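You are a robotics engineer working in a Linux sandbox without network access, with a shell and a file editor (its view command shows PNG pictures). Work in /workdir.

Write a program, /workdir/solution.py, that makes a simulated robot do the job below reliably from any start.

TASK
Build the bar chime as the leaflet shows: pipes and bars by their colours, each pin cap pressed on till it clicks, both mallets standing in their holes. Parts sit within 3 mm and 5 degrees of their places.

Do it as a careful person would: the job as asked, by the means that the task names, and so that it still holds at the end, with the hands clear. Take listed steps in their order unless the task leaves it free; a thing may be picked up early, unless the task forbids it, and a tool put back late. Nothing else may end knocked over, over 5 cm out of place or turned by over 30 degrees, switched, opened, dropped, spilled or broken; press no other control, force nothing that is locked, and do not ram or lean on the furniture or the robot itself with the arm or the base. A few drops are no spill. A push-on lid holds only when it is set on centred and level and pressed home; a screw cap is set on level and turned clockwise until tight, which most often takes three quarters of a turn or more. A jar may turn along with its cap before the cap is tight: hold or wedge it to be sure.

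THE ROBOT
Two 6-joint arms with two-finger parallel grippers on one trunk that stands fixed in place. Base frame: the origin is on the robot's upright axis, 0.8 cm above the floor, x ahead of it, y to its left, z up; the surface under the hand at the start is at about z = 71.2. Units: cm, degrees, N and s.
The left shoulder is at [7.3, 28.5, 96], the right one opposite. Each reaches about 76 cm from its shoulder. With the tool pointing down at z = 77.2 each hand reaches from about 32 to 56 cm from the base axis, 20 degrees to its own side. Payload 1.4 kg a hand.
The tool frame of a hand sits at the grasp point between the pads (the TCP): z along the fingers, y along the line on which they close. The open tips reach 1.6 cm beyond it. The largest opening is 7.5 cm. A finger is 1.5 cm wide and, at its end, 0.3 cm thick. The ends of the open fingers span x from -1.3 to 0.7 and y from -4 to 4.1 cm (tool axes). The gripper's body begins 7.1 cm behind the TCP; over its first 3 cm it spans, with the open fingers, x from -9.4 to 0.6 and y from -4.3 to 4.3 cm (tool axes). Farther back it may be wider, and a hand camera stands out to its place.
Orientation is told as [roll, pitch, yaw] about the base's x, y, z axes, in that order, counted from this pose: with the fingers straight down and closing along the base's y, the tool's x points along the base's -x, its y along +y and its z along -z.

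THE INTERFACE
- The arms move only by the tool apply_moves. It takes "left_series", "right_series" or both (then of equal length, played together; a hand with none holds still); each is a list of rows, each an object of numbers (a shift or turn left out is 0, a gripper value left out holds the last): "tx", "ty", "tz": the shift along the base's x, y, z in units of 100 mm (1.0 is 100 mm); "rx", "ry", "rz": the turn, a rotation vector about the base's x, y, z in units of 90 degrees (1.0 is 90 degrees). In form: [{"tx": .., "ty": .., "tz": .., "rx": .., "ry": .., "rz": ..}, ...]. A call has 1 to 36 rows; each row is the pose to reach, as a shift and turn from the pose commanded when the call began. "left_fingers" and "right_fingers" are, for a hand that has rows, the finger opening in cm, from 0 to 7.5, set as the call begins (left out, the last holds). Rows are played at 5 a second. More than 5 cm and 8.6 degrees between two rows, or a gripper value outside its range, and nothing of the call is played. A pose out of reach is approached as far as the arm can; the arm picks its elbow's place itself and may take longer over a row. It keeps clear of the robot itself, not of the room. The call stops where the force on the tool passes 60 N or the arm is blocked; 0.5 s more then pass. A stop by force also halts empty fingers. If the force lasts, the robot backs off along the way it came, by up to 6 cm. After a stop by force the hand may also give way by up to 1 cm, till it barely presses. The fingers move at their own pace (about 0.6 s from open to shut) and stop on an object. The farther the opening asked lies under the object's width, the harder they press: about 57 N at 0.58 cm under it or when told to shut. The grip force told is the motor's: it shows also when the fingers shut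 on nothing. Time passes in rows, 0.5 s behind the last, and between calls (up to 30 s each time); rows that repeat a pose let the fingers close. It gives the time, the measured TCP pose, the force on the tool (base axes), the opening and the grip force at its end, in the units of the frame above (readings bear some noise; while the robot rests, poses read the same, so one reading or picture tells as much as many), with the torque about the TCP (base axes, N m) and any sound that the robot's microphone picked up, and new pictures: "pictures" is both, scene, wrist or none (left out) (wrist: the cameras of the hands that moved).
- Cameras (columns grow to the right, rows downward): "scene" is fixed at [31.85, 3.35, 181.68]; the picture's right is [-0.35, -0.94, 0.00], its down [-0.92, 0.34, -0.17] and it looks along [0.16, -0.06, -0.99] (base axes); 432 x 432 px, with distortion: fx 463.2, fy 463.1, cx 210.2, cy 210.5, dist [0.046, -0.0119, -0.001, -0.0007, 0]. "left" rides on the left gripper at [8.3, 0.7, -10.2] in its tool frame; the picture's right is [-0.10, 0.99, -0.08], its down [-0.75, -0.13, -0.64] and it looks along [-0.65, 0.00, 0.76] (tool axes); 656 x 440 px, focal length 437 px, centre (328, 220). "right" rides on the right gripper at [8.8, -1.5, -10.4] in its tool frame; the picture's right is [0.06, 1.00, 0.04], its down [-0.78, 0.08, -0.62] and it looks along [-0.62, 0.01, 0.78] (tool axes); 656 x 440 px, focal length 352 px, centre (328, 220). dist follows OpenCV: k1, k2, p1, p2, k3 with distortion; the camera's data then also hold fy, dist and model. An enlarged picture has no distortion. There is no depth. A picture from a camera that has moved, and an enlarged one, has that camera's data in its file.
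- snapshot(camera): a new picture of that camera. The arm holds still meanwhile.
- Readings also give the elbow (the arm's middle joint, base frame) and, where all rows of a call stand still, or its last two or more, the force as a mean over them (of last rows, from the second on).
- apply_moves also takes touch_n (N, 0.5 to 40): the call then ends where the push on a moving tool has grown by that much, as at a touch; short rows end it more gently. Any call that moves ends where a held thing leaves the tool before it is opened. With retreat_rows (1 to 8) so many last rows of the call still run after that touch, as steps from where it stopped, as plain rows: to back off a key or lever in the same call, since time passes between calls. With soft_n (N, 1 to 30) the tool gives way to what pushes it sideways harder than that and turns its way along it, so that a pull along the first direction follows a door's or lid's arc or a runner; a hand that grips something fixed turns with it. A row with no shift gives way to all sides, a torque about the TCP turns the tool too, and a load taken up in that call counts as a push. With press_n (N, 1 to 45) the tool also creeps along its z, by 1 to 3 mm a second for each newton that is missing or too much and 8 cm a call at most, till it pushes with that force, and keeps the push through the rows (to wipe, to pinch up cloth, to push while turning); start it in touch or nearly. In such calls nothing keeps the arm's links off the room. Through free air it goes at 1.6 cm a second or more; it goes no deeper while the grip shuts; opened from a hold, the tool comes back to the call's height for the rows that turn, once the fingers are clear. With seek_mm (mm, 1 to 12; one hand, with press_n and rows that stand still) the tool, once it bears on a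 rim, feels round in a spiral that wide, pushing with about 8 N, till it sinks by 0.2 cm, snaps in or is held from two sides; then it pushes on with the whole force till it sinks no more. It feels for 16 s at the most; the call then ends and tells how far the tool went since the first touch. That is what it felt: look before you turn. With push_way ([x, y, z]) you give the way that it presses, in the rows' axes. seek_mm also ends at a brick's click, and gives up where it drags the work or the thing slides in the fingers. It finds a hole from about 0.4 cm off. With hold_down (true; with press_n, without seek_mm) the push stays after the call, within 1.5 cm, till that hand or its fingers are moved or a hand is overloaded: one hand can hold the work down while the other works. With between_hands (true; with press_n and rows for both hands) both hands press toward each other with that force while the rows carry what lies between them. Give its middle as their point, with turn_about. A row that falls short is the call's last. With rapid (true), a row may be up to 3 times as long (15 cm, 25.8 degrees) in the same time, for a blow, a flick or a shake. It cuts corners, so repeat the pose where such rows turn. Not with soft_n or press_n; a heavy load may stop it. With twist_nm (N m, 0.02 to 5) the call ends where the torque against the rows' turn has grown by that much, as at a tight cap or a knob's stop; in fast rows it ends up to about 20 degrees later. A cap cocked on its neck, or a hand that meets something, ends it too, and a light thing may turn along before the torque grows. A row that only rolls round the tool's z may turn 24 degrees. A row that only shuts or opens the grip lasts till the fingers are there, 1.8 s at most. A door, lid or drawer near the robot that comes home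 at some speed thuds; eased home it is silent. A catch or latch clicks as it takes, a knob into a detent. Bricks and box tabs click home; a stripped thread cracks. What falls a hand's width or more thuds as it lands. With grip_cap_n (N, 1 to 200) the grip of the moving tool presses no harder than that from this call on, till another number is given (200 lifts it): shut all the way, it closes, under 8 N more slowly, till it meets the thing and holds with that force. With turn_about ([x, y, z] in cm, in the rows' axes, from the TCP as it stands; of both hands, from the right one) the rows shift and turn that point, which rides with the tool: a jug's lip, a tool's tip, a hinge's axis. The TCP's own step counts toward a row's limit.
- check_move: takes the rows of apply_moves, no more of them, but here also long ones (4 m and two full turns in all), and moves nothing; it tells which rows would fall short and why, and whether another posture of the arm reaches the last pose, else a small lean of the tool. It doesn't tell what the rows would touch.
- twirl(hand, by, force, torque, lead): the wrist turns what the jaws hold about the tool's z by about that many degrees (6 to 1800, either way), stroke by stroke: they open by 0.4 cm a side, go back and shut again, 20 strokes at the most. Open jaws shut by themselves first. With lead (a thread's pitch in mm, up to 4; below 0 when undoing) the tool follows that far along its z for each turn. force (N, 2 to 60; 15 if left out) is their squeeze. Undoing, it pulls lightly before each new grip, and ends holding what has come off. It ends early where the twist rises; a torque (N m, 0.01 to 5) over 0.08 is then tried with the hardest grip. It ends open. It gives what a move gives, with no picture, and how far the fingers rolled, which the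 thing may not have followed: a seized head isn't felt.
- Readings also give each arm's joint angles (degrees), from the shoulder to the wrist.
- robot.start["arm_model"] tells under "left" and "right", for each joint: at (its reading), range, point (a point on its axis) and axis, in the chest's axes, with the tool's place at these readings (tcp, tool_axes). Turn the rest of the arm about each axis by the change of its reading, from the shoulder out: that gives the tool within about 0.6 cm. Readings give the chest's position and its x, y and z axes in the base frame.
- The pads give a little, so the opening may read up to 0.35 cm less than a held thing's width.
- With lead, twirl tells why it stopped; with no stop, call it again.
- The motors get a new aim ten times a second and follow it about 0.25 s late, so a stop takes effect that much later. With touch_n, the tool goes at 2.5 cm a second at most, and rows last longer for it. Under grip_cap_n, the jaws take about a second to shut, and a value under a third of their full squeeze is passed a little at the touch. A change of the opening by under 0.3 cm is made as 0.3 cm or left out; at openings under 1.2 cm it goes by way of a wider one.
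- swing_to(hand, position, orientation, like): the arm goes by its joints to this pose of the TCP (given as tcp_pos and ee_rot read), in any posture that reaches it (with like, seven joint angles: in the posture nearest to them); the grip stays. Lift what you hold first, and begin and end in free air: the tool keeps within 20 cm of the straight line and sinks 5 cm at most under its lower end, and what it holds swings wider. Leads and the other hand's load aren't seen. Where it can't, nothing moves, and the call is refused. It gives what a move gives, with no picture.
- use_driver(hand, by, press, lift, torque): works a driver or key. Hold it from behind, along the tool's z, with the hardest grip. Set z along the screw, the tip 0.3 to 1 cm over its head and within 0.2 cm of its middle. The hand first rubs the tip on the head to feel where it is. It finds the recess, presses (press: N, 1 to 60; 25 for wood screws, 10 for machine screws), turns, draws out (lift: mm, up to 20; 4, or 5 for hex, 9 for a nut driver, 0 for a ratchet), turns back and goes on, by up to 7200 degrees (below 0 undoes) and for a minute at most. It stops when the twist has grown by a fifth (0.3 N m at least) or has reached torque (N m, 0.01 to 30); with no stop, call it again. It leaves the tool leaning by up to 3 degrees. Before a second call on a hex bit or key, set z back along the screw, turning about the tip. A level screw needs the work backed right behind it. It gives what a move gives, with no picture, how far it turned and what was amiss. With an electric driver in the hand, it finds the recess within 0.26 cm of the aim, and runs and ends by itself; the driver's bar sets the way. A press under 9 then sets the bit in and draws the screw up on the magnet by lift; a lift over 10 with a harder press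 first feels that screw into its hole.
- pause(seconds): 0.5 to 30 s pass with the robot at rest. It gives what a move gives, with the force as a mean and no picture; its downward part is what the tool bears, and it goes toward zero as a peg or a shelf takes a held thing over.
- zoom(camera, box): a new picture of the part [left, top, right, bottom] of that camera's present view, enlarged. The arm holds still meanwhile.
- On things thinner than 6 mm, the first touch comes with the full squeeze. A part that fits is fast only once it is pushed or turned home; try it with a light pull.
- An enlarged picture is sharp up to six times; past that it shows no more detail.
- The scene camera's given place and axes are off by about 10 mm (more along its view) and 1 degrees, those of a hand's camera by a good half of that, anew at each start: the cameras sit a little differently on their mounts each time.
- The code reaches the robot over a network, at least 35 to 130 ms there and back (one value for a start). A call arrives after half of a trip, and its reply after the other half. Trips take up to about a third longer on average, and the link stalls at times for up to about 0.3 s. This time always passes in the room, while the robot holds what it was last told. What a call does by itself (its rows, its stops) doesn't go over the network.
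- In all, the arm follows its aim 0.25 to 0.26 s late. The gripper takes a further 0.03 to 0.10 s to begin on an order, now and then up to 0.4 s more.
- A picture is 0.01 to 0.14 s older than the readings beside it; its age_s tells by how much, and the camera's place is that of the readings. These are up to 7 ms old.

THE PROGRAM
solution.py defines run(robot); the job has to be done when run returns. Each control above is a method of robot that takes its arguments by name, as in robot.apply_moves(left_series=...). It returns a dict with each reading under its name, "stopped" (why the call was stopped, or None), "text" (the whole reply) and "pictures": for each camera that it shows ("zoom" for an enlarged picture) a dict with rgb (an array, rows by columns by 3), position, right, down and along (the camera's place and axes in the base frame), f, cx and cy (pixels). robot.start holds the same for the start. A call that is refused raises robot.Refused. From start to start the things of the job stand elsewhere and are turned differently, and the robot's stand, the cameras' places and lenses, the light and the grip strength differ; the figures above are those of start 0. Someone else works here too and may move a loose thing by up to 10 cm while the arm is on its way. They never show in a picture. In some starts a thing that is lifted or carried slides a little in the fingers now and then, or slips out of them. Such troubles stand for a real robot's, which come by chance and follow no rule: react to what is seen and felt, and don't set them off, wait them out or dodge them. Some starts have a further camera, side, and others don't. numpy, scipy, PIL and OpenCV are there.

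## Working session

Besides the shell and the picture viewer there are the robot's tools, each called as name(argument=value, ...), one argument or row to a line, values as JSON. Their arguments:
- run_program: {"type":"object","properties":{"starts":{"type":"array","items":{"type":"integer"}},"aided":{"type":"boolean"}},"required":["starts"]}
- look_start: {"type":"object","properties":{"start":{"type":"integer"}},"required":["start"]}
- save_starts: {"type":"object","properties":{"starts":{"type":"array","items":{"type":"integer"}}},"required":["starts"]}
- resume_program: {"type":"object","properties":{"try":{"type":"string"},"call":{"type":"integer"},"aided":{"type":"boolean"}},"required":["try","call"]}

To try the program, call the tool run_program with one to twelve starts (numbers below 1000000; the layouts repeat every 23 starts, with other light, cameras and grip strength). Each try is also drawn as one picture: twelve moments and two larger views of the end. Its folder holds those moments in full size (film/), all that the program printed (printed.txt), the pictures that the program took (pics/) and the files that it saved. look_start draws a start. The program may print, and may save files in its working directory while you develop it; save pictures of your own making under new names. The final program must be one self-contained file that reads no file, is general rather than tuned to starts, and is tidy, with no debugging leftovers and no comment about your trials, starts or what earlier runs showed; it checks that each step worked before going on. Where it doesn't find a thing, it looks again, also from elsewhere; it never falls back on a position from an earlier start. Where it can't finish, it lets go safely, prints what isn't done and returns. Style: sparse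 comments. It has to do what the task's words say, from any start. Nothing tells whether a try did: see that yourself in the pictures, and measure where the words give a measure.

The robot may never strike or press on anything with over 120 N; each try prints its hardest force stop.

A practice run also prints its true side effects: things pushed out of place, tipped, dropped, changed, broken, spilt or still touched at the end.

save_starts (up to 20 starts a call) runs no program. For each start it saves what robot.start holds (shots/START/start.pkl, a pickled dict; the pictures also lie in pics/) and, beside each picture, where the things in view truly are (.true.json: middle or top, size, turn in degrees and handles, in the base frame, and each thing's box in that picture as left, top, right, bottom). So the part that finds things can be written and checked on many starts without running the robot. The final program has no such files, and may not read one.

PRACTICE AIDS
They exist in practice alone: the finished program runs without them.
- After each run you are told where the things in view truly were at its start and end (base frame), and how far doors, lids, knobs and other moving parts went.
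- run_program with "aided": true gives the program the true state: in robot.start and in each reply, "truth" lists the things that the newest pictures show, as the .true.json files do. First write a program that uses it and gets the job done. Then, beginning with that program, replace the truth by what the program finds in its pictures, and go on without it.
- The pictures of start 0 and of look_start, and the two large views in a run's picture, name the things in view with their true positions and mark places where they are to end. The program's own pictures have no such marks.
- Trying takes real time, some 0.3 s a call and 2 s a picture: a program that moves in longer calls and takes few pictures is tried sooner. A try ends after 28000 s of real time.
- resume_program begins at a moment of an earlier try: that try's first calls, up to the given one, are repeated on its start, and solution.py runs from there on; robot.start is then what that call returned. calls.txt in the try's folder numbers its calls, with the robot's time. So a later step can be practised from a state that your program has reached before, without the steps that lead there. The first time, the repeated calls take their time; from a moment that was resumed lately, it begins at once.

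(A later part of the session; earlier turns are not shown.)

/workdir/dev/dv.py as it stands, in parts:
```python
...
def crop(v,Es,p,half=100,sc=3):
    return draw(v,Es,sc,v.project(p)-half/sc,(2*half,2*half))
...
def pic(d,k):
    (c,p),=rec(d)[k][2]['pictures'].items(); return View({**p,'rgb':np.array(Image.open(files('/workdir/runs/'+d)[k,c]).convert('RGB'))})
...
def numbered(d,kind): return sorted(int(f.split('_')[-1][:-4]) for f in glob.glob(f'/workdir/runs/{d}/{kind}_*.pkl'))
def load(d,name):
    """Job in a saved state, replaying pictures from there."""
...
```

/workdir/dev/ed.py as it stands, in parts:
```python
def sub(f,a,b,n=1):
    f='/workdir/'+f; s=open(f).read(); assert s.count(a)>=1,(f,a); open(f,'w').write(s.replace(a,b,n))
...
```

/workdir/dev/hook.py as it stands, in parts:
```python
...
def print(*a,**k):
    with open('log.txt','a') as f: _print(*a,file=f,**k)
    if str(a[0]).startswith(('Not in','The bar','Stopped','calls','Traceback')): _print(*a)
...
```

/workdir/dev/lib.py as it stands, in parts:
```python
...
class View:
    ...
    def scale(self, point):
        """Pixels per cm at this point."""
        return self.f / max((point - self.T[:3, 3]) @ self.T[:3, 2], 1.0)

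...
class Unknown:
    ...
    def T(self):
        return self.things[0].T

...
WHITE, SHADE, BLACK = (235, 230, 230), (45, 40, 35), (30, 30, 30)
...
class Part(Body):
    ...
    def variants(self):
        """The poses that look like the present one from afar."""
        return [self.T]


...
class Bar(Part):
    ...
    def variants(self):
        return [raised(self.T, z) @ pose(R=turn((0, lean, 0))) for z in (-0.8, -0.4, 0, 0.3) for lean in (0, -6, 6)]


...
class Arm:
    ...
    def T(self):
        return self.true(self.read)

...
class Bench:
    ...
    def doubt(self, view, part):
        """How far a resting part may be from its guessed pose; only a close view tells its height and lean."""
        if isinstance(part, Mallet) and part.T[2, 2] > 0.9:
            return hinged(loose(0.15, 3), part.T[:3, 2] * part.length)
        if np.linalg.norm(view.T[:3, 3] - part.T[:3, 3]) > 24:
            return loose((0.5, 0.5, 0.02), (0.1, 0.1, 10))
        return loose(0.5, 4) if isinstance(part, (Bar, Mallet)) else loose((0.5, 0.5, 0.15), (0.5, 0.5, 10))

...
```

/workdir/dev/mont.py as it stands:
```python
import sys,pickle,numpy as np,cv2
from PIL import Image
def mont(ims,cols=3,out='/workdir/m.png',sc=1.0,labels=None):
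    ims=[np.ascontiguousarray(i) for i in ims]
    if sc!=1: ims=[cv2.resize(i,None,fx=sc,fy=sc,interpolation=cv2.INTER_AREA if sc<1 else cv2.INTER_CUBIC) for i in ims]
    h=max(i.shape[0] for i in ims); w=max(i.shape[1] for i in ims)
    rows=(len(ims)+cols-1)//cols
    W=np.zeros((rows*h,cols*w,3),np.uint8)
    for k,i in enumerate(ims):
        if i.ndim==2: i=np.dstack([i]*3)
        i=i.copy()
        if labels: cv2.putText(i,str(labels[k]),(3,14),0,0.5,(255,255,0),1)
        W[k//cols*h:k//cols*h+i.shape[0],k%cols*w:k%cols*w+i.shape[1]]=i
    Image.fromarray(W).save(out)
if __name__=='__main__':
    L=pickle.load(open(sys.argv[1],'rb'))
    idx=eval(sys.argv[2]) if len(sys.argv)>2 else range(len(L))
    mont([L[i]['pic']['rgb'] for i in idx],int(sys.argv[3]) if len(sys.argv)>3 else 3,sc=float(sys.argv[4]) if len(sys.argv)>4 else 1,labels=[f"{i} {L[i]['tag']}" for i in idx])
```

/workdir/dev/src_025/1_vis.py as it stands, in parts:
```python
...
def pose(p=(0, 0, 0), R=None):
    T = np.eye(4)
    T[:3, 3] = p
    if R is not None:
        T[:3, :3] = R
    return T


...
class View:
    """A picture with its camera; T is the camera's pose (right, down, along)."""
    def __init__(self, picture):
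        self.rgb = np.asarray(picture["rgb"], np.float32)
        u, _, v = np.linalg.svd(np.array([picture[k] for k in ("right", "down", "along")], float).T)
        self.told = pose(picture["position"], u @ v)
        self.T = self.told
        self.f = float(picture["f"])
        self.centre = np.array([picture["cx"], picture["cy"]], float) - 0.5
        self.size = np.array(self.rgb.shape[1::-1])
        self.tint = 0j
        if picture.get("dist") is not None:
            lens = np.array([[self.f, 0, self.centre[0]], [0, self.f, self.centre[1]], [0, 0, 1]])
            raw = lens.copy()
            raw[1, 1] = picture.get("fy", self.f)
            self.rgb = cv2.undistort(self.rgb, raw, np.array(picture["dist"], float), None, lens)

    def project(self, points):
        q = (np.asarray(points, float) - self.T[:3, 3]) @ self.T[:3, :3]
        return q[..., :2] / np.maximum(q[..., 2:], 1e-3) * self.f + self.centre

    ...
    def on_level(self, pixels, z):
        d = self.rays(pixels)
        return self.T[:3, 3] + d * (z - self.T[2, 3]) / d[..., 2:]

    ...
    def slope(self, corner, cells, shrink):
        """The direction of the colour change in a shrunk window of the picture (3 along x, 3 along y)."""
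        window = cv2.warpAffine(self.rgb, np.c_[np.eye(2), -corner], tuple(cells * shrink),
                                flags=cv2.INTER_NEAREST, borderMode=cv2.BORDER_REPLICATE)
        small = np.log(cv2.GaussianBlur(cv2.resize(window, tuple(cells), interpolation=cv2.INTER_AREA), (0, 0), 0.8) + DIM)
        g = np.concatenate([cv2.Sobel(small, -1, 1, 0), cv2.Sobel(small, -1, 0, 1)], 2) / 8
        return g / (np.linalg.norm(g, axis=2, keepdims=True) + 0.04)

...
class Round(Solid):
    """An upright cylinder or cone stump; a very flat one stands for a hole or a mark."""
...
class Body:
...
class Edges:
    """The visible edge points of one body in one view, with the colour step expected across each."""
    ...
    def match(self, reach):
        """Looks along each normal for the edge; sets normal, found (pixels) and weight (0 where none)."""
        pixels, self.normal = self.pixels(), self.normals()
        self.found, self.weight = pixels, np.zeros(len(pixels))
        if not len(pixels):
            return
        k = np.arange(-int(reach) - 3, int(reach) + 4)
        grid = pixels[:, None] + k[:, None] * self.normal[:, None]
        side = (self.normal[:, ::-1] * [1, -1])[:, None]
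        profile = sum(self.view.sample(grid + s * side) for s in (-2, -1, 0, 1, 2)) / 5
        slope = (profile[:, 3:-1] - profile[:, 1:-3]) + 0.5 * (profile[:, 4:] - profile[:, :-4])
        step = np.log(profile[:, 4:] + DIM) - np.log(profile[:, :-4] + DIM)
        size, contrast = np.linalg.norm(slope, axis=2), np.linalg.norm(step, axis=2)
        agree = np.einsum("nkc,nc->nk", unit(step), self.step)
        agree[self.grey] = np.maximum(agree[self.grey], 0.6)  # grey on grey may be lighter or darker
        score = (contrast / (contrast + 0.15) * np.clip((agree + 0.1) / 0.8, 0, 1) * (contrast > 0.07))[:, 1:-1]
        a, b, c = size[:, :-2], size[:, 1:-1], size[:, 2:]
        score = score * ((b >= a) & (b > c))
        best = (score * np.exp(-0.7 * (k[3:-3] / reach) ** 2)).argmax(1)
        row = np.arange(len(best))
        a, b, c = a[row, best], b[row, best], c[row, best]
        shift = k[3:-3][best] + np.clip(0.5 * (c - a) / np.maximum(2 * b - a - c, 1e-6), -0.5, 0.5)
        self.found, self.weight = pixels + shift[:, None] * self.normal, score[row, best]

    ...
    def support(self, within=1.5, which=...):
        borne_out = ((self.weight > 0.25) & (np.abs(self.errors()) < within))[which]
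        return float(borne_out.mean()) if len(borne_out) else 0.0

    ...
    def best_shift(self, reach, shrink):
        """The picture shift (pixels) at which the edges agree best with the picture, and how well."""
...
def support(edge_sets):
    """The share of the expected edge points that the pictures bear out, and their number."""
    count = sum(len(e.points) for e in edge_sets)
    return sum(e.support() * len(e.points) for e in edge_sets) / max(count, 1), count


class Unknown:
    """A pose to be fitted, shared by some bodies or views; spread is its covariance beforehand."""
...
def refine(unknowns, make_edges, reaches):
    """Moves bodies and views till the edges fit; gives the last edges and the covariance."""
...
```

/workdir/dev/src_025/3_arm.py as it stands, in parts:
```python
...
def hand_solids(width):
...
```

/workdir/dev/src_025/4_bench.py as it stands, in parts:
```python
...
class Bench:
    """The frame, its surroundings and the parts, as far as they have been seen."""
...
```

```bash
cd /workdir/dev && ls -t | head -30; cat dv.py ed.py; echo ------; cat lo2.py; echo -----; cat lo.py; echo ------; cat m6.py; echo -----; cat s.py
```

```text
lo2.py
m6.py
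w8.py
w7.py
src_025
hook.py
lib.py
p2.py
w6.py
w5.py
w4.py
p4.py
dv.py
w3.py
p3.py
u5.py
u4.py
a.py
u1.py
ms
mk.py
m4.py
lo.py
s.py
m5.py
full.py
m3.py
h1.py
m2.py
p1.py
from lib import *
import lib,pickle,time,json,sys
from mont import mont
np.set_printoptions(precision=2,suppress=True,linewidth=190)
def draw(v,Es,sc=1,corner=(0,0),size=None):
    corner=np.array(corner,float); size=tuple(int(x) for x in (v.size*sc if size is None else size))
    im=np.clip(cv2.warpAffine(v.rgb,np.c_[np.eye(2)*sc,-corner*sc],size,flags=cv2.INTER_CUBIC),0,255).astype(np.uint8)
    for E in Es:
        if E.view is not v: continue
        if not hasattr(E,'weight'): E.match(2)
        ok=(E.weight>.25)&(np.abs(E.errors())<1.5)
        for p,o in zip(E.pixels(),ok):
            cv2.circle(im,tuple(int(x) for x in np.round((p-corner)*sc*16)),10,(0,255,255) if o else (255,0,255),-1,cv2.LINE_AA,4)
    return im
def crop(v,Es,p,half=100,sc=3):
    return draw(v,Es,sc,v.project(p)-half/sc,(2*half,2*half))
from PIL import Image
import glob
import functools
@functools.cache
def files(d):
    L=pickle.load(open(d+'/rec.pkl','rb')); P=[(k,c) for k,l in enumerate(L) for c in sorted(l[2]['pictures'])]
    return dict(zip(P,sorted(glob.glob(d+'/pics/*.png'),key=lambda f:(int(f.split('/')[-1].split('_')[0]),f))))
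class Replay:
    class Refused(Exception): pass
    def __init__(s,d):
        s.d=d; s.log=pickle.load(open(d+'/rec.pkl','rb')); s.k=0; s.start=s.get()
    def get(s):
        r=dict(s.log[s.k][2]); r['pictures']={c:{**p,'rgb':np.array(Image.open(files(s.d)[s.k,c]).convert('RGB'))} for c,p in r['pictures'].items()}; s.k+=1; return r
    def __getattr__(s,name):
        def f(**kw):
            if name=='apply_moves':
                if s.k<len(s.log) and s.log[s.k][0]==name: return s.get()
                return next(l[2] for l in s.log[s.k-1::-1] if 'left_tcp_pos' in l[2])
            while s.log[s.k][0]=='apply_moves': print('skip',s.k); s.k+=1
            return s.get()
        return f
class Fake:
    """Ideal arms, no pictures."""
    def __init__(s,i): s.start=pickle.load(open(f'/workdir/shots/{i}/start.pkl','rb')); s.rows=0
def fake_play(a,reads,fingers=None,**o):
    for A,B in zip([a.aim]+reads,reads):
        d=offset(B,A); assert np.linalg.norm(d[:3])<5 and np.linalg.norm(d[3:])<8.6,d
    a.robot.rows+=len(reads); a.aim=a.read=reads[-1]; a.width=fingers or a.width
def truth(i):
    t=json.load(open(f'/workdir/shots/{i}/pics/000_scene.true.json')); return t['things'] if isinstance(t,dict) and 'things' in t else t
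def true_job(i):
    O=pickle.load(open('/workdir/dev/cal7.pkl','rb'))[i]
    J=Job(Fake(i))
    for a in J.arms: a.fold()
    J.set_bench(O['F'],O['s']); B=J.bench; B.unseen=[]; ms=list(B.mallets); cs=list(B.caps)
    for t in truth(i):
        n=t['name']; m=np.array(t['centre'],float)
        if 'pipe' in n: p=B.pipes[COLOURS.index(n.split()[0])]; p.T=pose((*m[:2],B.mat_z+p.length))
        elif 'bar' in n: p=B.bars[COLOURS.index(n.split()[0])]; p.T=pose((*m[:2],B.mat_z+RAIL*B.s+p.length),turn((0,0,t['yaw']+90)))
        elif 'mallet' in n: p=ms.pop(); p.T=pose((*m[:2],B.mat_z+p.length))
        elif 'cap' in n: p=cs.pop(); p.T=pose((*m[:2],B.mat_z+p.length-MAT*B.s*(B.off_mat(m)>0)))
    for p,xy in zip(cs,((-27,-28),(-28,-36),(-26.5,-33),(-26.5,-40))): p.T=pose(carry(B.T,(*xy,-9.12*B.s+p.length)))
    for p,s in zip(sorted(B.caps,key=lambda p:-p.T[1,3])+sorted(B.mallets,key=lambda p:-p.T[1,3]),B.pins+B.holes): p.seat=s
    return J
import re,functools,os
@functools.cache
def rec(d): return pickle.load(open(f'/workdir/runs/{d}/rec.pkl','rb'))
def pic(d,k):
    (c,p),=rec(d)[k][2]['pictures'].items(); return View({**p,'rgb':np.array(Image.open(files('/workdir/runs/'+d)[k,c]).convert('RGB'))})
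def surveys(d): return [int(x) for x in re.findall(r'^SURVEY (\d+)',open(f'/workdir/runs/{d}/log.txt').read(),re.M)]
def numbered(d,kind): return sorted(int(f.split('_')[-1][:-4]) for f in glob.glob(f'/workdir/runs/{d}/{kind}_*.pkl'))
def load(d,name):
    """Job in a saved state, replaying pictures from there."""
    S=pickle.load(open(f'/workdir/runs/{d}/{name}.pkl','rb')); R=Replay('/workdir/runs/'+d); R.k=S.get('k',S['call']+1)
    J=Job(R); J.set_bench(S['F'],S['s']); J.scene=S['scene']; J.bench.unseen=[]
    for p,v in zip(J.bench.parts,S['parts']): p.T,p.done,p.seat=v
    last=next(l[2] for l in R.log[R.k-1::-1] if 'left_tcp_pos' in l[2])
    for i,(a,v) in enumerate(zip(J.arms,S['arms'])):
        a.zero,a.mount,a.aim,a.hold,k=v; a.load=None if k is None else J.bench.parts[k]; a.note(last)
        if 'reads' in S: a.read,a.width=S['reads'][i]
    return J,S
def mosaic(d,n):
    J,S=load(d,f'st_{n}'); k=n
    while not(rec(d)[k][0]=='snapshot' and rec(d)[k][1]['camera']=='scene'): k-=1
    e=k+1
    while e<=n and rec(d)[e][0]=='zoom' and rec(d)[e][1]['camera']=='scene': e+=1
    v=pic(d,k); v.sharpen([pic(d,j) for j in range(k+1,e)]); v.T=J.scene
    return J,v
def flat(v,B,Es=(),cell=.09,xr=(-37,11),yr=(-52,46),z=None):
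    xs,ys=np.meshgrid(np.arange(xr[1],xr[0],-cell),np.arange(yr[1],yr[0],-cell),indexing='ij'); z=B.mat_z+1 if z is None else z
    im=np.clip(v.sample(v.project(carry(B.T,np.stack([xs,ys,0*xs+z-B.deck_z],-1)))),0,255).astype(np.uint8)
    for E in Es:
        if not len(E.points): continue
        P=carry(inv(B.T),v.on_level(E.pixels(),z))
        for p in P: cv2.circle(im,(int((yr[1]-p[1])/cell*16),int((xr[1]-p[0])/cell*16)),6,(255,0,255),-1,cv2.LINE_AA,4)
    return im
def mosaics(pat='*'):
    for f in sorted(glob.glob(f'/workdir/dev/ms/{pat}.pkl')):
        D,F,s,done=pickle.load(open(f,'rb')); v=View.__new__(View); v.__dict__=D; v.rgb=v.rgb.astype(np.float32); B=Bench(F,s); B.unseen=[]
        for k,T in done.items(): B.parts[k].T=T; B.parts[k].done=True
        yield f.split('/')[-1][:-4],v,B
def sub(f,a,b,n=1):
    f='/workdir/'+f; s=open(f).read(); assert s.count(a)>=1,(f,a); open(f,'w').write(s.replace(a,b,n))
def between(f,a,b,new):
    f='/workdir/'+f; s=open(f).read(); i=s.index(a); j=s.index(b,i+1) if b else len(s); open(f,'w').write(s[:i]+new+s[j:])
------
from dv import *
ims=[];lab=[]
for d in sorted(x.split('/')[-1] for x in glob.glob(f'../runs/{sys.argv[1]}')):
    txt=open(f'../runs/{d}/log.txt').read(); N=numbered(d,'lo')
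    for m in re.finditer(r'^(\d+) [^\n]*(left|right) \([^\n]*\n(?!   dip)(.{0,7})',txt,re.M):
        n=min([x for x in N if x>int(m[1])],default=9999)
        if n>int(m[1])+6: continue
        J,S=load(d,f'lo_{n}'); B=J.bench; p=B.parts[S['part']]; a=J.arms[S['arm']]; T0=p.T
        v=pic(d,S['k']); v.T=a.T@a.mount; share,T=B.best_fit(v,p,p.variants(),1.0,J.hands()); p.T=T0 if T is None else T
        E=Edges(v,p,B.bodies(p)+J.hands(),3); E.match(2)
        ims.append(crop(v,[E],T0[:3,3],130,130/v.scale(T0[:3,3])/(1.5+.7*np.max(p.high-p.low)))); lab.append(f"{d[9:]}:{n} {p.name[:4]} {share:.2f} dz{(p.T-T0)[2,3]:.2f} {'X' if m[3]=='Looking' else 're'}")
mont(ims,7,labels=lab)
-----
from dv import *
ims=[];lab=[]; only=len(sys.argv)>2 and sys.argv[2]
for d in sorted(x.split('/')[-1] for x in glob.glob(f'../runs/{sys.argv[1]}')):
    seen=[]; out=[]
    for n in numbered(d,'lo'):
        J,S=load(d,f'lo_{n}'); B=J.bench; p=B.parts[S['part']]; a=J.arms[S['arm']]; T0=p.T
        if any(np.abs(a.T-T).max()<1 for T in seen): continue
        seen.append(a.T); v=pic(d,S['k']); v.T=a.T@a.mount; J.look=lambda *k:v
        try: J.locate(a,p); ok=True
        except Trouble: ok=False
        p.T=T0 if p.T is None else p.T
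        E=Edges(v,p,B.bodies(p)+J.hands(),3); E.match(2); out.append(f"{n}{p.name.split()[-1][0]}{E.support()*100:.0f}"+('' if ok else 'X'))
        if (not ok or isinstance(p,Cap)): ims.append(crop(v,[E],T0[:3,3],100,100/v.scale(T0[:3,3])/(.9+.7*np.max(p.high-p.low)))); lab.append(f"{d[9:]}:{n} {'ok' if ok else 'X'}")
    print(d,*out)
mont(ims,9,labels=lab)
------
def main(robot):
    J,S=restore(robot,'/workdir/runs/025_start24','586'); B=J.bench; part=B.next_part(); move=J.plan.next_move(part); arm=move.arm
    J.pick(move,part); seat=move.place@inv(move.grip); point=carry(seat,part.foot)+UP*part.entry
    home=raised(J.insert(arm,seat,point),-part.entry); arm.glide(home,.5)
    def meas(tag):
        load,arm.load=arm.load,None; h=arm.hold; part.T=seat
        J.sight(arm,part,point,hinged(loose((.06,.06,.3),3),UP*(part.length-part.entry/2))); arm.load=load
        tr=[t['centre'] for l in REC.log[-3:] for t in l[2].get('truth',[]) if 'mallet' in t['name'] and t['centre'][2]>84]
        print('M',tag,'head',(part.T-seat)[:3,3],'true',tr[:1],'w',arm.width)
    for v in 'ABCEABCEABCE':
        meas(v+' held')
        if v=='B': arm.glide(raised(home,-.5),.3)
        if v in 'CE':
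            q=arm.joints(home); sink=arm.forward(q)[2,3]-arm.forward(q+np.eye(6))[:,2,3]
            arm.run(arm.rows(np.linspace(q,q+2*sink*GIVE,12),.3))
        if v!='A': meas(v+' down')
        if v=='E':
            arm.fingers(0,grip_cap_n=2); arm.fingers(part.width+.3)
        arm.load=None; arm.fingers(part.width+2*SLACK,grip_cap_n=200); meas(v+' open')
        arm.glide(raised(arm.T,RISE)); meas(v+' away')
        T=arm.T@arm.hold@move.grip; d=(arm.T@arm.hold-part.T)[:3,3]
        arm.dip(T,2,-.15); arm.fingers(0); arm.load=part; arm.hold=inv(arm.T)@pose(d)@part.T
        home=pose(d)@seat@inv(arm.hold); arm.dip(home,1.,0)
-----
import sys,re,glob
for d in sorted(glob.glob(f'/workdir/runs/{sys.argv[1]}*'),key=lambda d:int(d.split('start')[-1])):
    out=[]; 
    for l in open(d+'/log.txt'):
        m=re.match(r'(\d+) (.*) (left|right) \((-?\d+), (\S+), (\S+)\) (relay)?',l)
        if m: w=m[2].split(); out.append(f"{m[1]}:{(w[0][0] if w[0] not in('pin','mallet') else '')+w[-1][0].upper()}{m[3][0]}{m[4]}"+('>' if m[7] else ''))
        elif l.startswith('   dip (1.2'): out[-1]+='.'
        elif l.startswith('   press'): f=re.findall(r"(-?\d+)\], '(\w*)'",l); out[-1]+='!'+next((a for a,b in f if b),'none')
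        elif ' ALT ' in l: out[-1]+='~'
        elif l.startswith('Looking'): out.append('['+l[15:].strip().replace('the ','')+']')
        elif l.startswith(('EVENT','Stopped','Traceback')): out.append('{'+l.strip()[:150]+'}')
        elif l.startswith(('The bar','Not in')): out.append('OK' if l[0]=='T' else 'FAIL')
    seen={}; res=[]
    for o in out:
        k=re.sub(r'^\d+:','',o); seen[k]=seen.get(k,0)+1
        if seen[k]<=3 or '.' in k and k[0]!='[': res.append(o)
    print(d.split('/')[-1],*res)
```

```bash
cd /workdir && ls runs | tail -30; cat dev/w8.py; sed -n 1,60p runs/025_start11/printed.txt | cut -c1-300; grep -n "pin cap" runs/025_start11/log.txt | head -30
```

```text
009_start0
009_start7
010_start9
011_start9
012_start9
013_start9
014_start9
015_start9
016_start9
017_start9
018_start9
019_start9
020_start0
020_start9
021_start9
022_start9
023_start1
023_start10
023_start2
023_start3
023_start4
023_start8
024_start9
025_start10
025_start11
025_start24
025_start26
025_start6
025_start8
026_start24
from dv import *
D={6:([(43.5,37.8),(45.7,34.3),(47.9,30.7),(50.1,27.2),(52.3,23.7),(54.5,20.1)],[(43.5,37.9),(45.7,34.3),(47.9,30.7),(50.2,27.2),(52.3,23.7),(54.7,20.1)],[(45.8,43.1),(60.8,19.9)]),
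10:([(51.6,24.3),(51.9,20),(52.3,15.9),(52.7,11.7),(53.1,7.5),(53.5,3.4)],[(51.6,24.3),(51.9,20.1),(52.3,15.8),(52.7,11.8),(53,7.5),(53.4,3.4)],[(56.6,28.3),(58.9,.8)]),
24:([(55.7,18.3),(55.7,14.05),(55.7,9.8),(55.7,5.6),(55.7,1.4),(55.7,-2.8)],[(55.8,18.3),(55.7,14),(55.7,9.9),(55.7,5.6),(55.6,1.4),(55.6,-2.9)],[(61.2,21.5),(60.4,-6.1)]),
26:([(55,24.2),(55.3,20.1),(55.5,16.1),(55.6,12.2),(55.9,8.1),(56.1,4.2)],[(55.1,24.2),(55.3,20.1),(55.5,16.1),(55.6,12),(55.9,8.1),(56.2,4.1)],[(59.4,28),(61.2,1.2)]),
8:([(54.3,17.4),(54.5,13),(54.8,8.8),(55.1,4.6),(55.4,.2),(55.7,-4)],[(54.3,17.4),(54.5,13),(54.8,8.8),(55.2,4.6),(55.5,.2),(55.6,-4)],[(59,21.4),(61,-7)])}
for k,(p,b,m) in D.items():
    c=lambda x:np.array(x)@[1,1j]; y=1j*(2.5-np.arange(6))*4.1; a,o=np.polyfit(y,(3*c(p)+c(b))/4,1); u=a/abs(a)
    print(k,round(abs(a),3),'bars',np.abs(c(b)-o-a*y).round(2),'mallets',((c(m)-o-a*np.array([4.935+13.535j,4.935-13.535j]))/u).round(2))
Stopped: the pin cap can't be fitted.
Not in place: pin cap, pin cap, mallet, mallet.
calls 2410 real 7486 cpu 815 MB 370
119:397 pin cap left (10, 0, 1.15)  755.5
128:Looking again: the pin cap doesn't sit in its place.
131:440 pin cap left (25, 0, 1.15)  832.2
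182:Looking again: the pin cap doesn't go in.
186:564 pin cap left (0, 0, 1.15)  1092.6
237:Looking again: the pin cap doesn't go in.
241:688 pin cap right (45, 0, 1.15)  1349.8
292:Looking again: the pin cap doesn't go in.
296:812 pin cap left (-12, 0, 1.15)  1589.2
305:Looking again: the pin cap doesn't sit in its place.
308:855 pin cap left (45, 0, 1.15)  1658.6
359:Looking again: the pin cap doesn't go in.
363:979 pin cap left (10, 0, 1.15)  1917.6
372:Looking again: the pin cap doesn't sit in its place.
375:1022 pin cap left (-35, 0, 1.15)  1989.9
386:1060 pin cap right (60, 0, 1.15)  2056.7
396:Looking again: the pin cap doesn't sit in its place.
399:1100 pin cap left (60, 0, 1.15)  2142.9
412:Looking again: the pin cap doesn't sit in its place.
415:1147 pin cap left (32, 0, 1.15)  2227.2
425:1176 pin cap left (0, 0, 1.15)  2295.5
434:Looking again: the pin cap doesn't sit in its place.
437:1219 pin cap left (0, 0, 1.15)  2357.8
446:Looking again: the pin cap doesn't sit in its place.
449:1262 pin cap left (25, 0, 1.15)  2427.0
459:Looking again: the pin cap doesn't sit in its place.
462:1305 pin cap right (45, 0, 1.15)  2500.4
472:Looking again: the pin cap doesn't sit in its place.
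475:1345 pin cap right (45, 0, 1.15)  2569.7
526:Looking again: the pin cap doesn't go in.
```

```bash
cd /workdir/dev && cat ../src/*.py > lib.py && cat > x1.py <<'E'
from dv import *
ims=[];lab=[]
for d in ('025_start8','025_start10','025_start26'):
    for n in numbered(d,'lo'):
        J,S=load(d,f'lo_{n}'); B=J.bench; p=B.parts[S['part']]; a=J.arms[S['arm']]; T0=p.T
        if not isinstance(p,Cap): continue
        v=pic(d,S['k']); v.T=a.T@a.mount
        ims.append(crop(v,[],T0[:3,3],100,100/v.scale(T0[:3,3])/1.7)); lab.append(f"{d[9:]}:{n} {v.scale(T0[:3,3]):.0f}")
mont(ims,8,labels=lab)
E
python x1.py; python s.py 025
```

```text
025_start6 58:rPl0. 80:oPl39. 103:yPl10. 125:gPl32. 147:bPl45~. 169:pPl18. 202:rBl0. 226:oBl10. 248:yBl0. 272:gBl0~.. 304:bBl10~. 326:pBl18..~.~ 376:Cl0.!18 401:Cl0.!25 427:Cl10.!19 452:Cl18.!24 479:Cl32.!19 505:Cr10> 517:Cl10.!19 554:Ml40..~ 589:Ml50. OK
025_start8 58:rPl39... 96:oPr52. 119:yPl39. 142:gPr39. 165:bPl32 [blue pipe is not where it was.] 178:bPl32 [blue pipe is not where it was.] 190:bPr39. 212:pPr32. 244:rBl18. 266:oBl18. 288:yBl18. 310:gBl25. 332:bBr32. 355:pBr32. 387:Cl0 390:Cr125> [right arm: out of reach.] 403:Cl0 406:Cr125> [right arm: out of reach.] 419:Cl0 422:Cr125> [right arm: out of reach.] 454:Cr90.~!20 480:Cl10.!12 505:Cl32.!14 529:Cr32.!14 554:Cr25.!13 578:Cr25.!14 612:Ml60.....~ 677:Mr50~.~ [mallet doesn't sit in its place.] 712:Mr50~.~ [mallet doesn't sit in its place.] 747:Ml60~...~ [mallet doesn't sit in its place.] 802:Mr90. OK
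025_start10 63:rPl32. 85:oPl45. 107:yPl39. 130:gPr45 [green pipe is not where it was.] 148:gPl39. 171:bPl25. 194:pPl25 [purple pipe is not where it was.] 212:pPl25~. 249:rBl10. 271:oBl10. 293:yBl10. 315:gBl18. 337:bBl18. 359:pBr32. 397:Cl0.!14 421:Cl10 [pin cap is not where it was.] 439:Cl0.!26 466:Cl18 [pin cap is not where it was.] 484:Cr18> 496:Cl0.!24 523:Cr39. {EVENT 546 ['heard: snap', 'stops so far: 1', 'stopped in row 13 (right hand): the arm was blocked; the commanded pose is now the measured one']}!32 552:Cl18 [pin cap is not where it was.] 570:Cl18 587:Cl0 590:Cl70 607:Cr32.!13 635:Cl90.!19 675:Ml50... 720:Mr50. OK
025_start11 60:rPl39. 82:oPl60. 104:yPr52~. 127:gPl25.. 158:bPr45~. 181:pPr45... 232:rBl10. 256:oBl-12. 280:yBl10. 302:gBl0> 316:gBl0. 338:bBl25. 361:pBl32. 397:Cl10.!none [pin cap doesn't sit in its place.] 440:Cl25............ [pin cap doesn't go in.] 564:Cl0............ [pin cap doesn't go in.] 688:Cr45............ [pin cap doesn't go in.] 812:Cl-12.!none [pin cap doesn't sit in its place.] 855:Cl45............ 979:Cl10~.!none [pin cap doesn't sit in its place.] 1022:Cl-35~. [left arm: out of reach.] 1060:Cr60. {EVENT 1081 ['stops so far: 1', 'stopped in row 16 (right hand): the arm was blocked; the commanded pose is now the measured one']}!none 1100:Cl60..!none~ 1147:Cl32. {EVENT 1170 ['heard: snap', 'stops so far: 2', 'stopped in row 10 (left hand): the arm was blocked (hand on something outside); the commanded pose is n}!34 1176:Cl0~.!none 1219:Cl0.!none 1262:Cl25~. {EVENT 1286 ['stops so far: 3', 'stopped in row 10 (left hand): the arm was blocked (hand on something outside); the commanded pose is now the measured}!none 1305:Cr45. {EVENT 1326 ['stops so far: 4', 'stopped in row 14 (right hand): the arm was blocked; the commanded pose is now the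 measured one']}!none 1345:Cr45....~........ 1470:Cl45.......~!none [no grip reaches pin cap.] 1571:Cl52...........~. 1696:Cl-12............ 1821:Cl10..~!35 1856:Cr39.... {EVENT 1903 ['stops so far: 5', 'stopped in row 13 (right hand): the arm was blocked; the commanded pose is now the measured one']}!none 1923:Cl0.!none 1967:Cr39............ 2092:Cl25.!35 2120:Cl18. {EVENT 2145 ['stops so far: 6', 'stopped in row 9 (left hand): the arm was blocked (hand on something outside); the commanded pose is now the measured }!none 2165:Cl10.!none 2209:Cl32. {EVENT 2232 ['heard: snap', 'stops so far: 7', 'stopped in row 11 (left hand): the arm was blocked; the commanded pose is now the measured one']}!35 [no grip reaches pin cap.] [no grip reaches pin cap.] {Stopped: the pin cap can't be fitted.} FAIL
025_start24 57:rPl39. 79:oPr52.... 126:yPr60 [yellow pipe is not where it was.] 140:yPr52~... 178:gPr39. 200:bPl45.. 231:pPl125> [purple pipe is not where it was.] 251:pPr32. 285:rBl18. 307:oBl18. 329:yBl18. 351:gBl25. 373:bBr32. 396:pBr25. 429:Cl10.!12 453:Cl0.~!13 477:Cl18.!14 502:Cr32.!13 527:Cr25.!13 551:Cr25.!15 586:Ml60. 611:Mr50~..~ OK
025_start26 58:rPl52..... 113:oPl52. 136:yPl25. 158:gPl25. 181:bPr52.. 212:pPl32. 246:rBl10. 268:oBl18. 290:yBl18. 312:gBl18. 334:bBl25. 356:pBl39. 390:Cl0.!25 416:Cl45.!21 442:Cl10..!14 475:Cl18 479:Cr140> [pin cap is not where it was.] 494:Cl39.!13 519:Cl39...!21 561:Cl25..!31 608:Ml50.~ [mallet doesn't sit in its place.] 644:Ml40. 669:Mr60~.~ [mallet doesn't sit in its place.] 705:Ml60. OK
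```

View /workdir/m.png

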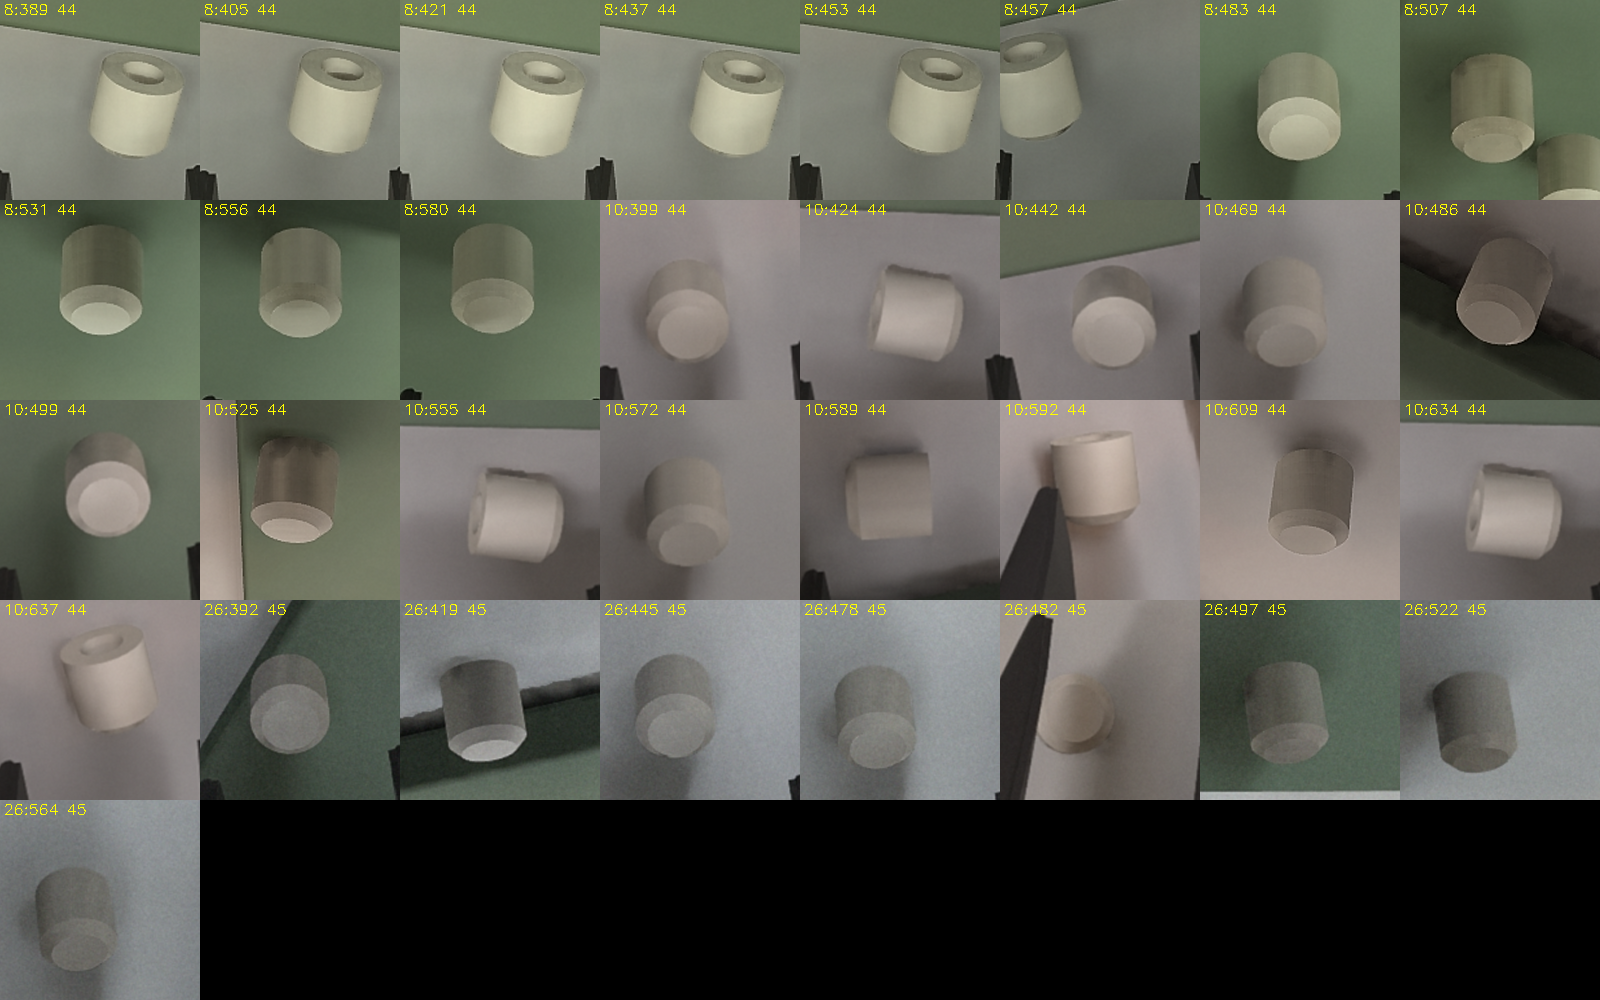

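```bash
cd /workdir/dev && cat > x2.py <<'E'
from dv import *
# collect cap locates into a small pickle
out=[]
for d in sorted(x.split('/')[-1] for x in glob.glob('../runs/02[0135]_*')):
    seen=[]
    for n in numbered(d,'lo'):
        try:
            J,S=load(d,f'lo_{n}')
        except Exception as e: print(d,n,e); break
        B=J.bench; p=B.parts[S['part']]; a=J.arms[S['arm']]
        if any(np.abs(a.T-T).max()<.5 for T in seen): continue
        seen.append(a.T)
        v=pic(d,S['k']); v.T=a.T@a.mount; D=dict(v.__dict__); D['rgb']=v.rgb.astype(np.uint8)
        out.append((f"{d[:3]}_{d[9:]}:{n}",D,S,[(a.T,a.width) for a in J.arms]))
pickle.dump(out,open('los.pkl','wb')); print(len(out),sum(12<=o[2]['part']<18 for o in out))
E
python x2.py
cat >> dv.py <<'E'
def los(sel=lambda tag,k:True):
    for tag,D,S,H in pickle.load(open('/workdir/dev/los.pkl','rb')):
        if not sel(tag,S['part']): continue
        v=View.__new__(View); v.__dict__=D; v.rgb=v.rgb.astype(np.float32); B=Bench(S['F'],S['s']); B.unseen=[]
        for p,x in zip(B.parts,S['parts']): p.T,p.done,p.seat=x
        yield tag,v,B,B.parts[S['part']],[Body(hand_solids(w),T) for T,w in H]
E
cat > x3.py <<'E'
from dv import *
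ims=[];lab=[]
for tag,v,B,p,H in los(lambda t,k:12<=k<18 and not t.startswith(('025_8:','025_10:','025_26:'))):
    ims.append(crop(v,[],p.T[:3,3],66,66/v.scale(p.T[:3,3])/1.7)); lab.append(tag[1:])
mont(ims,12,labels=lab)
E
python x3.py
```

```text
264 93
```

View /workdir/m.png

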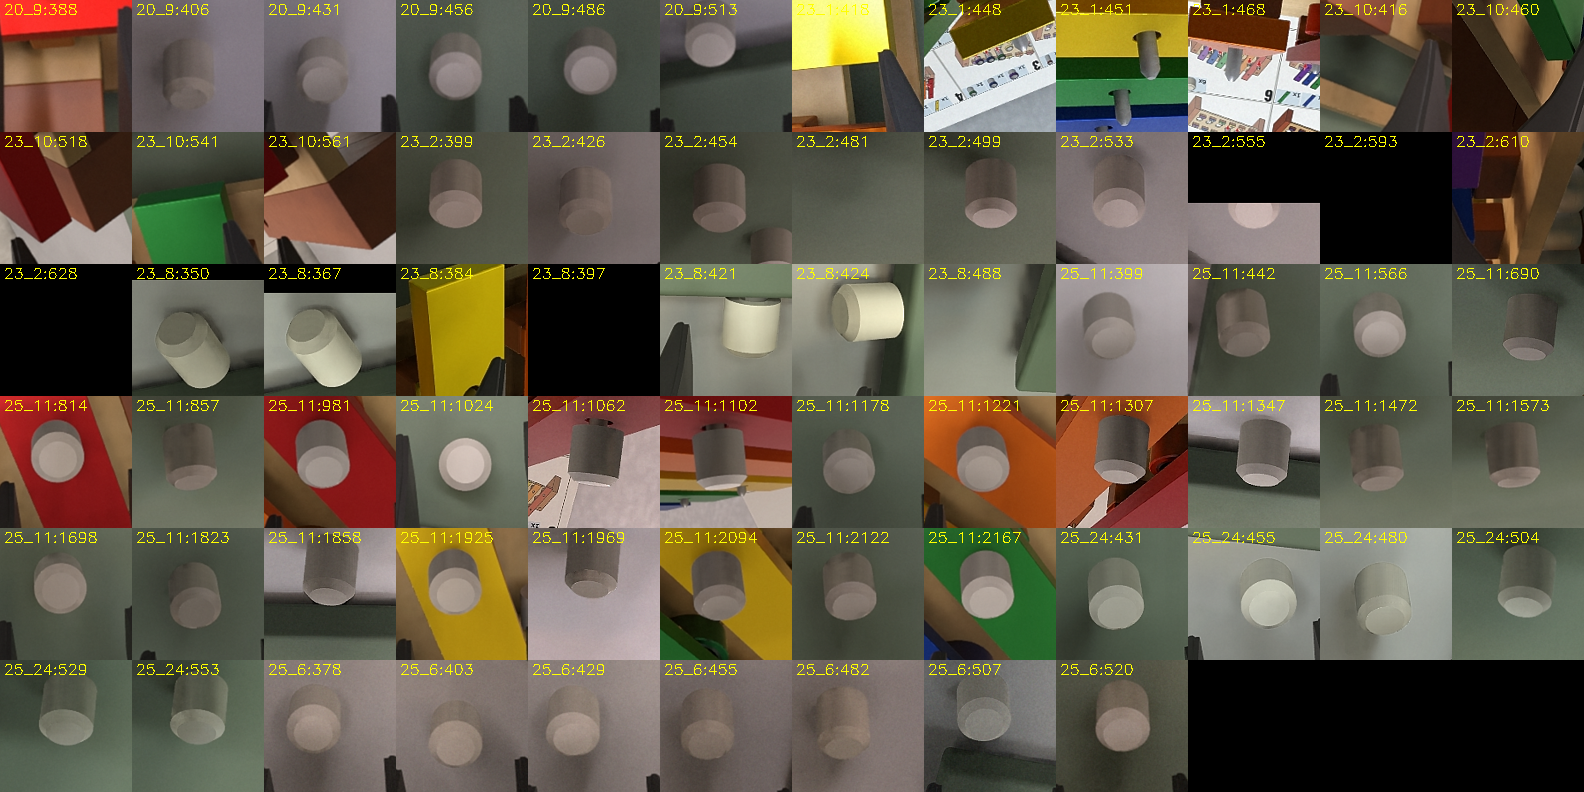

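```bash
cd /workdir/dev && cat > e1.py <<'E'
from ed import *
f='src/1_vis.py'
sub(f,"        self.tint = 0j\n","        self.tint, self.gain = 0j, 1.0\n")
sub(f,"        return g / (np.linalg.norm(g, axis=2, keepdims=True) + 0.04)","        return g / (np.linalg.norm(g, axis=2, keepdims=True) + 0.04 / self.gain)")
sub(f,"np.linalg.norm(slope, axis=2), np.linalg.norm(step, axis=2)","np.linalg.norm(slope, axis=2), np.linalg.norm(step, axis=2) * self.view.gain")
E
python e1.py; cat ../src/*.py > lib.py
sed -i 's/v.__dict__=D; v.rgb/v.__dict__=D; v.gain=1.; v.rgb/' dv.py
cat > x4.py <<'E'
from dv import *
# fit cap dims from good views
def solids(r,h0,h1,h2,rt,rh,s):
    return [Round(0,0,r*s,-h0*s,h1*s,WHITE),Round(0,0,r*s,h1*s,h2*s,WHITE,rt*s),Round(0,0,rh*s,-h0*s-.005,-h0*s+.005,WHITE)]
ims=[];lab=[]
for tag,v,B,p,H in los(lambda t,k:t in('025_8:389','025_10:637','025_10:424','025_10:589','023_8:350','025_8:483','025_10:469','025_6:378')):
    p.solids=solids(.668,.9,.21,.435,.482,.33,B.s); v.gain=3; v.rgb=cv2.GaussianBlur(v.rgb,(0,0),.8)
    fits=[]
    for T in p.variants():
        p.T=T; sc=v.scale(T[:3,3]); E=Edges(v,p,H,spacing=3,limit=100); sh,score=E.best_shift(1.2*sc,2)
        p.T=pose(v.on_level(v.project(T[:3,3])+sh,T[2,3]),T[:3,:3])
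        Es,_=refine([Unknown([p],B.doubt(v,p))],lambda:[Edges(v,p,H,spacing=3,limit=400)],(8,8,5,5,3,2))
        fits.append((support(Es)[0],score,p.T))
    print(tag,np.round([f[0] for f in fits],2),'\n         ',np.round([f[1] for f in fits],2))
    p.T=max(fits,key=lambda f:f[0])[2]; E=Edges(v,p,H,3); E.match(2)
    ims.append(crop(v,[E],p.T[:3,3],200,200/v.scale(p.T[:3,3])/1.3)); lab.append(tag[1:])
mont(ims,4,labels=lab)
E
python x4.py
```

```text
023_8:350 [0.35 0.35 0.53 0.77 0.27 0.42 0.4  0.54 0.52 0.48 0.46 0.94 0.55 0.41 0.39 0.53 0.43 0.47 0.4  0.43] 
          [0.51 0.38 0.43 0.4  0.28 0.31 0.39 0.33 0.35 0.36 0.38 0.46 0.37 0.28 0.3  0.28 0.33 0.32 0.33 0.38]
025_10:424 [0.43 0.43 0.42 0.43 0.46 0.46 0.55 0.45 0.49 0.49 0.49 0.47 0.44 0.42 0.45 0.58 0.62 0.42 0.5  0.48] 
          [0.4  0.33 0.34 0.27 0.24 0.29 0.41 0.39 0.3  0.25 0.29 0.35 0.26 0.27 0.34 0.43 0.42 0.27 0.25 0.28]
025_10:469 [0.72 0.74 0.5  0.57 0.41 0.37 0.42 0.45 0.52 0.44 0.49 0.63 0.61 0.42 0.43 0.45 0.53 0.56 0.54 0.44] 
          [0.36 0.27 0.22 0.19 0.19 0.18 0.21 0.2  0.26 0.35 0.34 0.35 0.32 0.23 0.21 0.24 0.19 0.22 0.28 0.28]
025_10:589 [0.41 0.46 0.49 0.41 0.39 0.43 0.51 0.38 0.38 0.53 0.48 0.46 0.45 0.37 0.41 0.89 0.51 0.32 0.39 0.43] 
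          [0.39 0.34 0.36 0.31 0.23 0.24 0.3  0.28 0.25 0.31 0.35 0.38 0.36 0.29 0.28 0.44 0.34 0.23 0.24 0.34]
025_6:378 [0.93 0.82 0.53 0.52 0.55 0.46 0.51 0.39 0.5  0.45 0.4  0.54 0.54 0.53 0.49 0.47 0.42 0.54 0.42 0.47] 
          [0.57 0.43 0.36 0.33 0.35 0.29 0.28 0.28 0.24 0.25 0.3  0.33 0.35 0.39 0.31 0.32 0.36 0.34 0.32 0.37]
025_8:389 [0.44 0.46 0.72 0.52 0.4  0.38 0.47 0.53 0.36 0.38 0.52 0.77 0.56 0.46 0.42 0.51 0.5  0.52 0.4  0.46] 
          [0.46 0.36 0.37 0.28 0.29 0.31 0.34 0.39 0.36 0.27 0.34 0.46 0.33 0.32 0.34 0.4  0.36 0.26 0.25 0.31]
025_8:483 [0.96 0.92 0.47 0.48 0.66 0.55 0.55 0.54 0.42 0.41 0.47 0.43 0.66 0.47 0.42 0.43 0.55 0.34 0.48 0.5 ] 
          [0.53 0.37 0.34 0.39 0.29 0.27 0.24 0.24 0.19 0.27 0.32 0.35 0.38 0.4  0.33 0.32 0.31 0.23 0.34 0.33]
```

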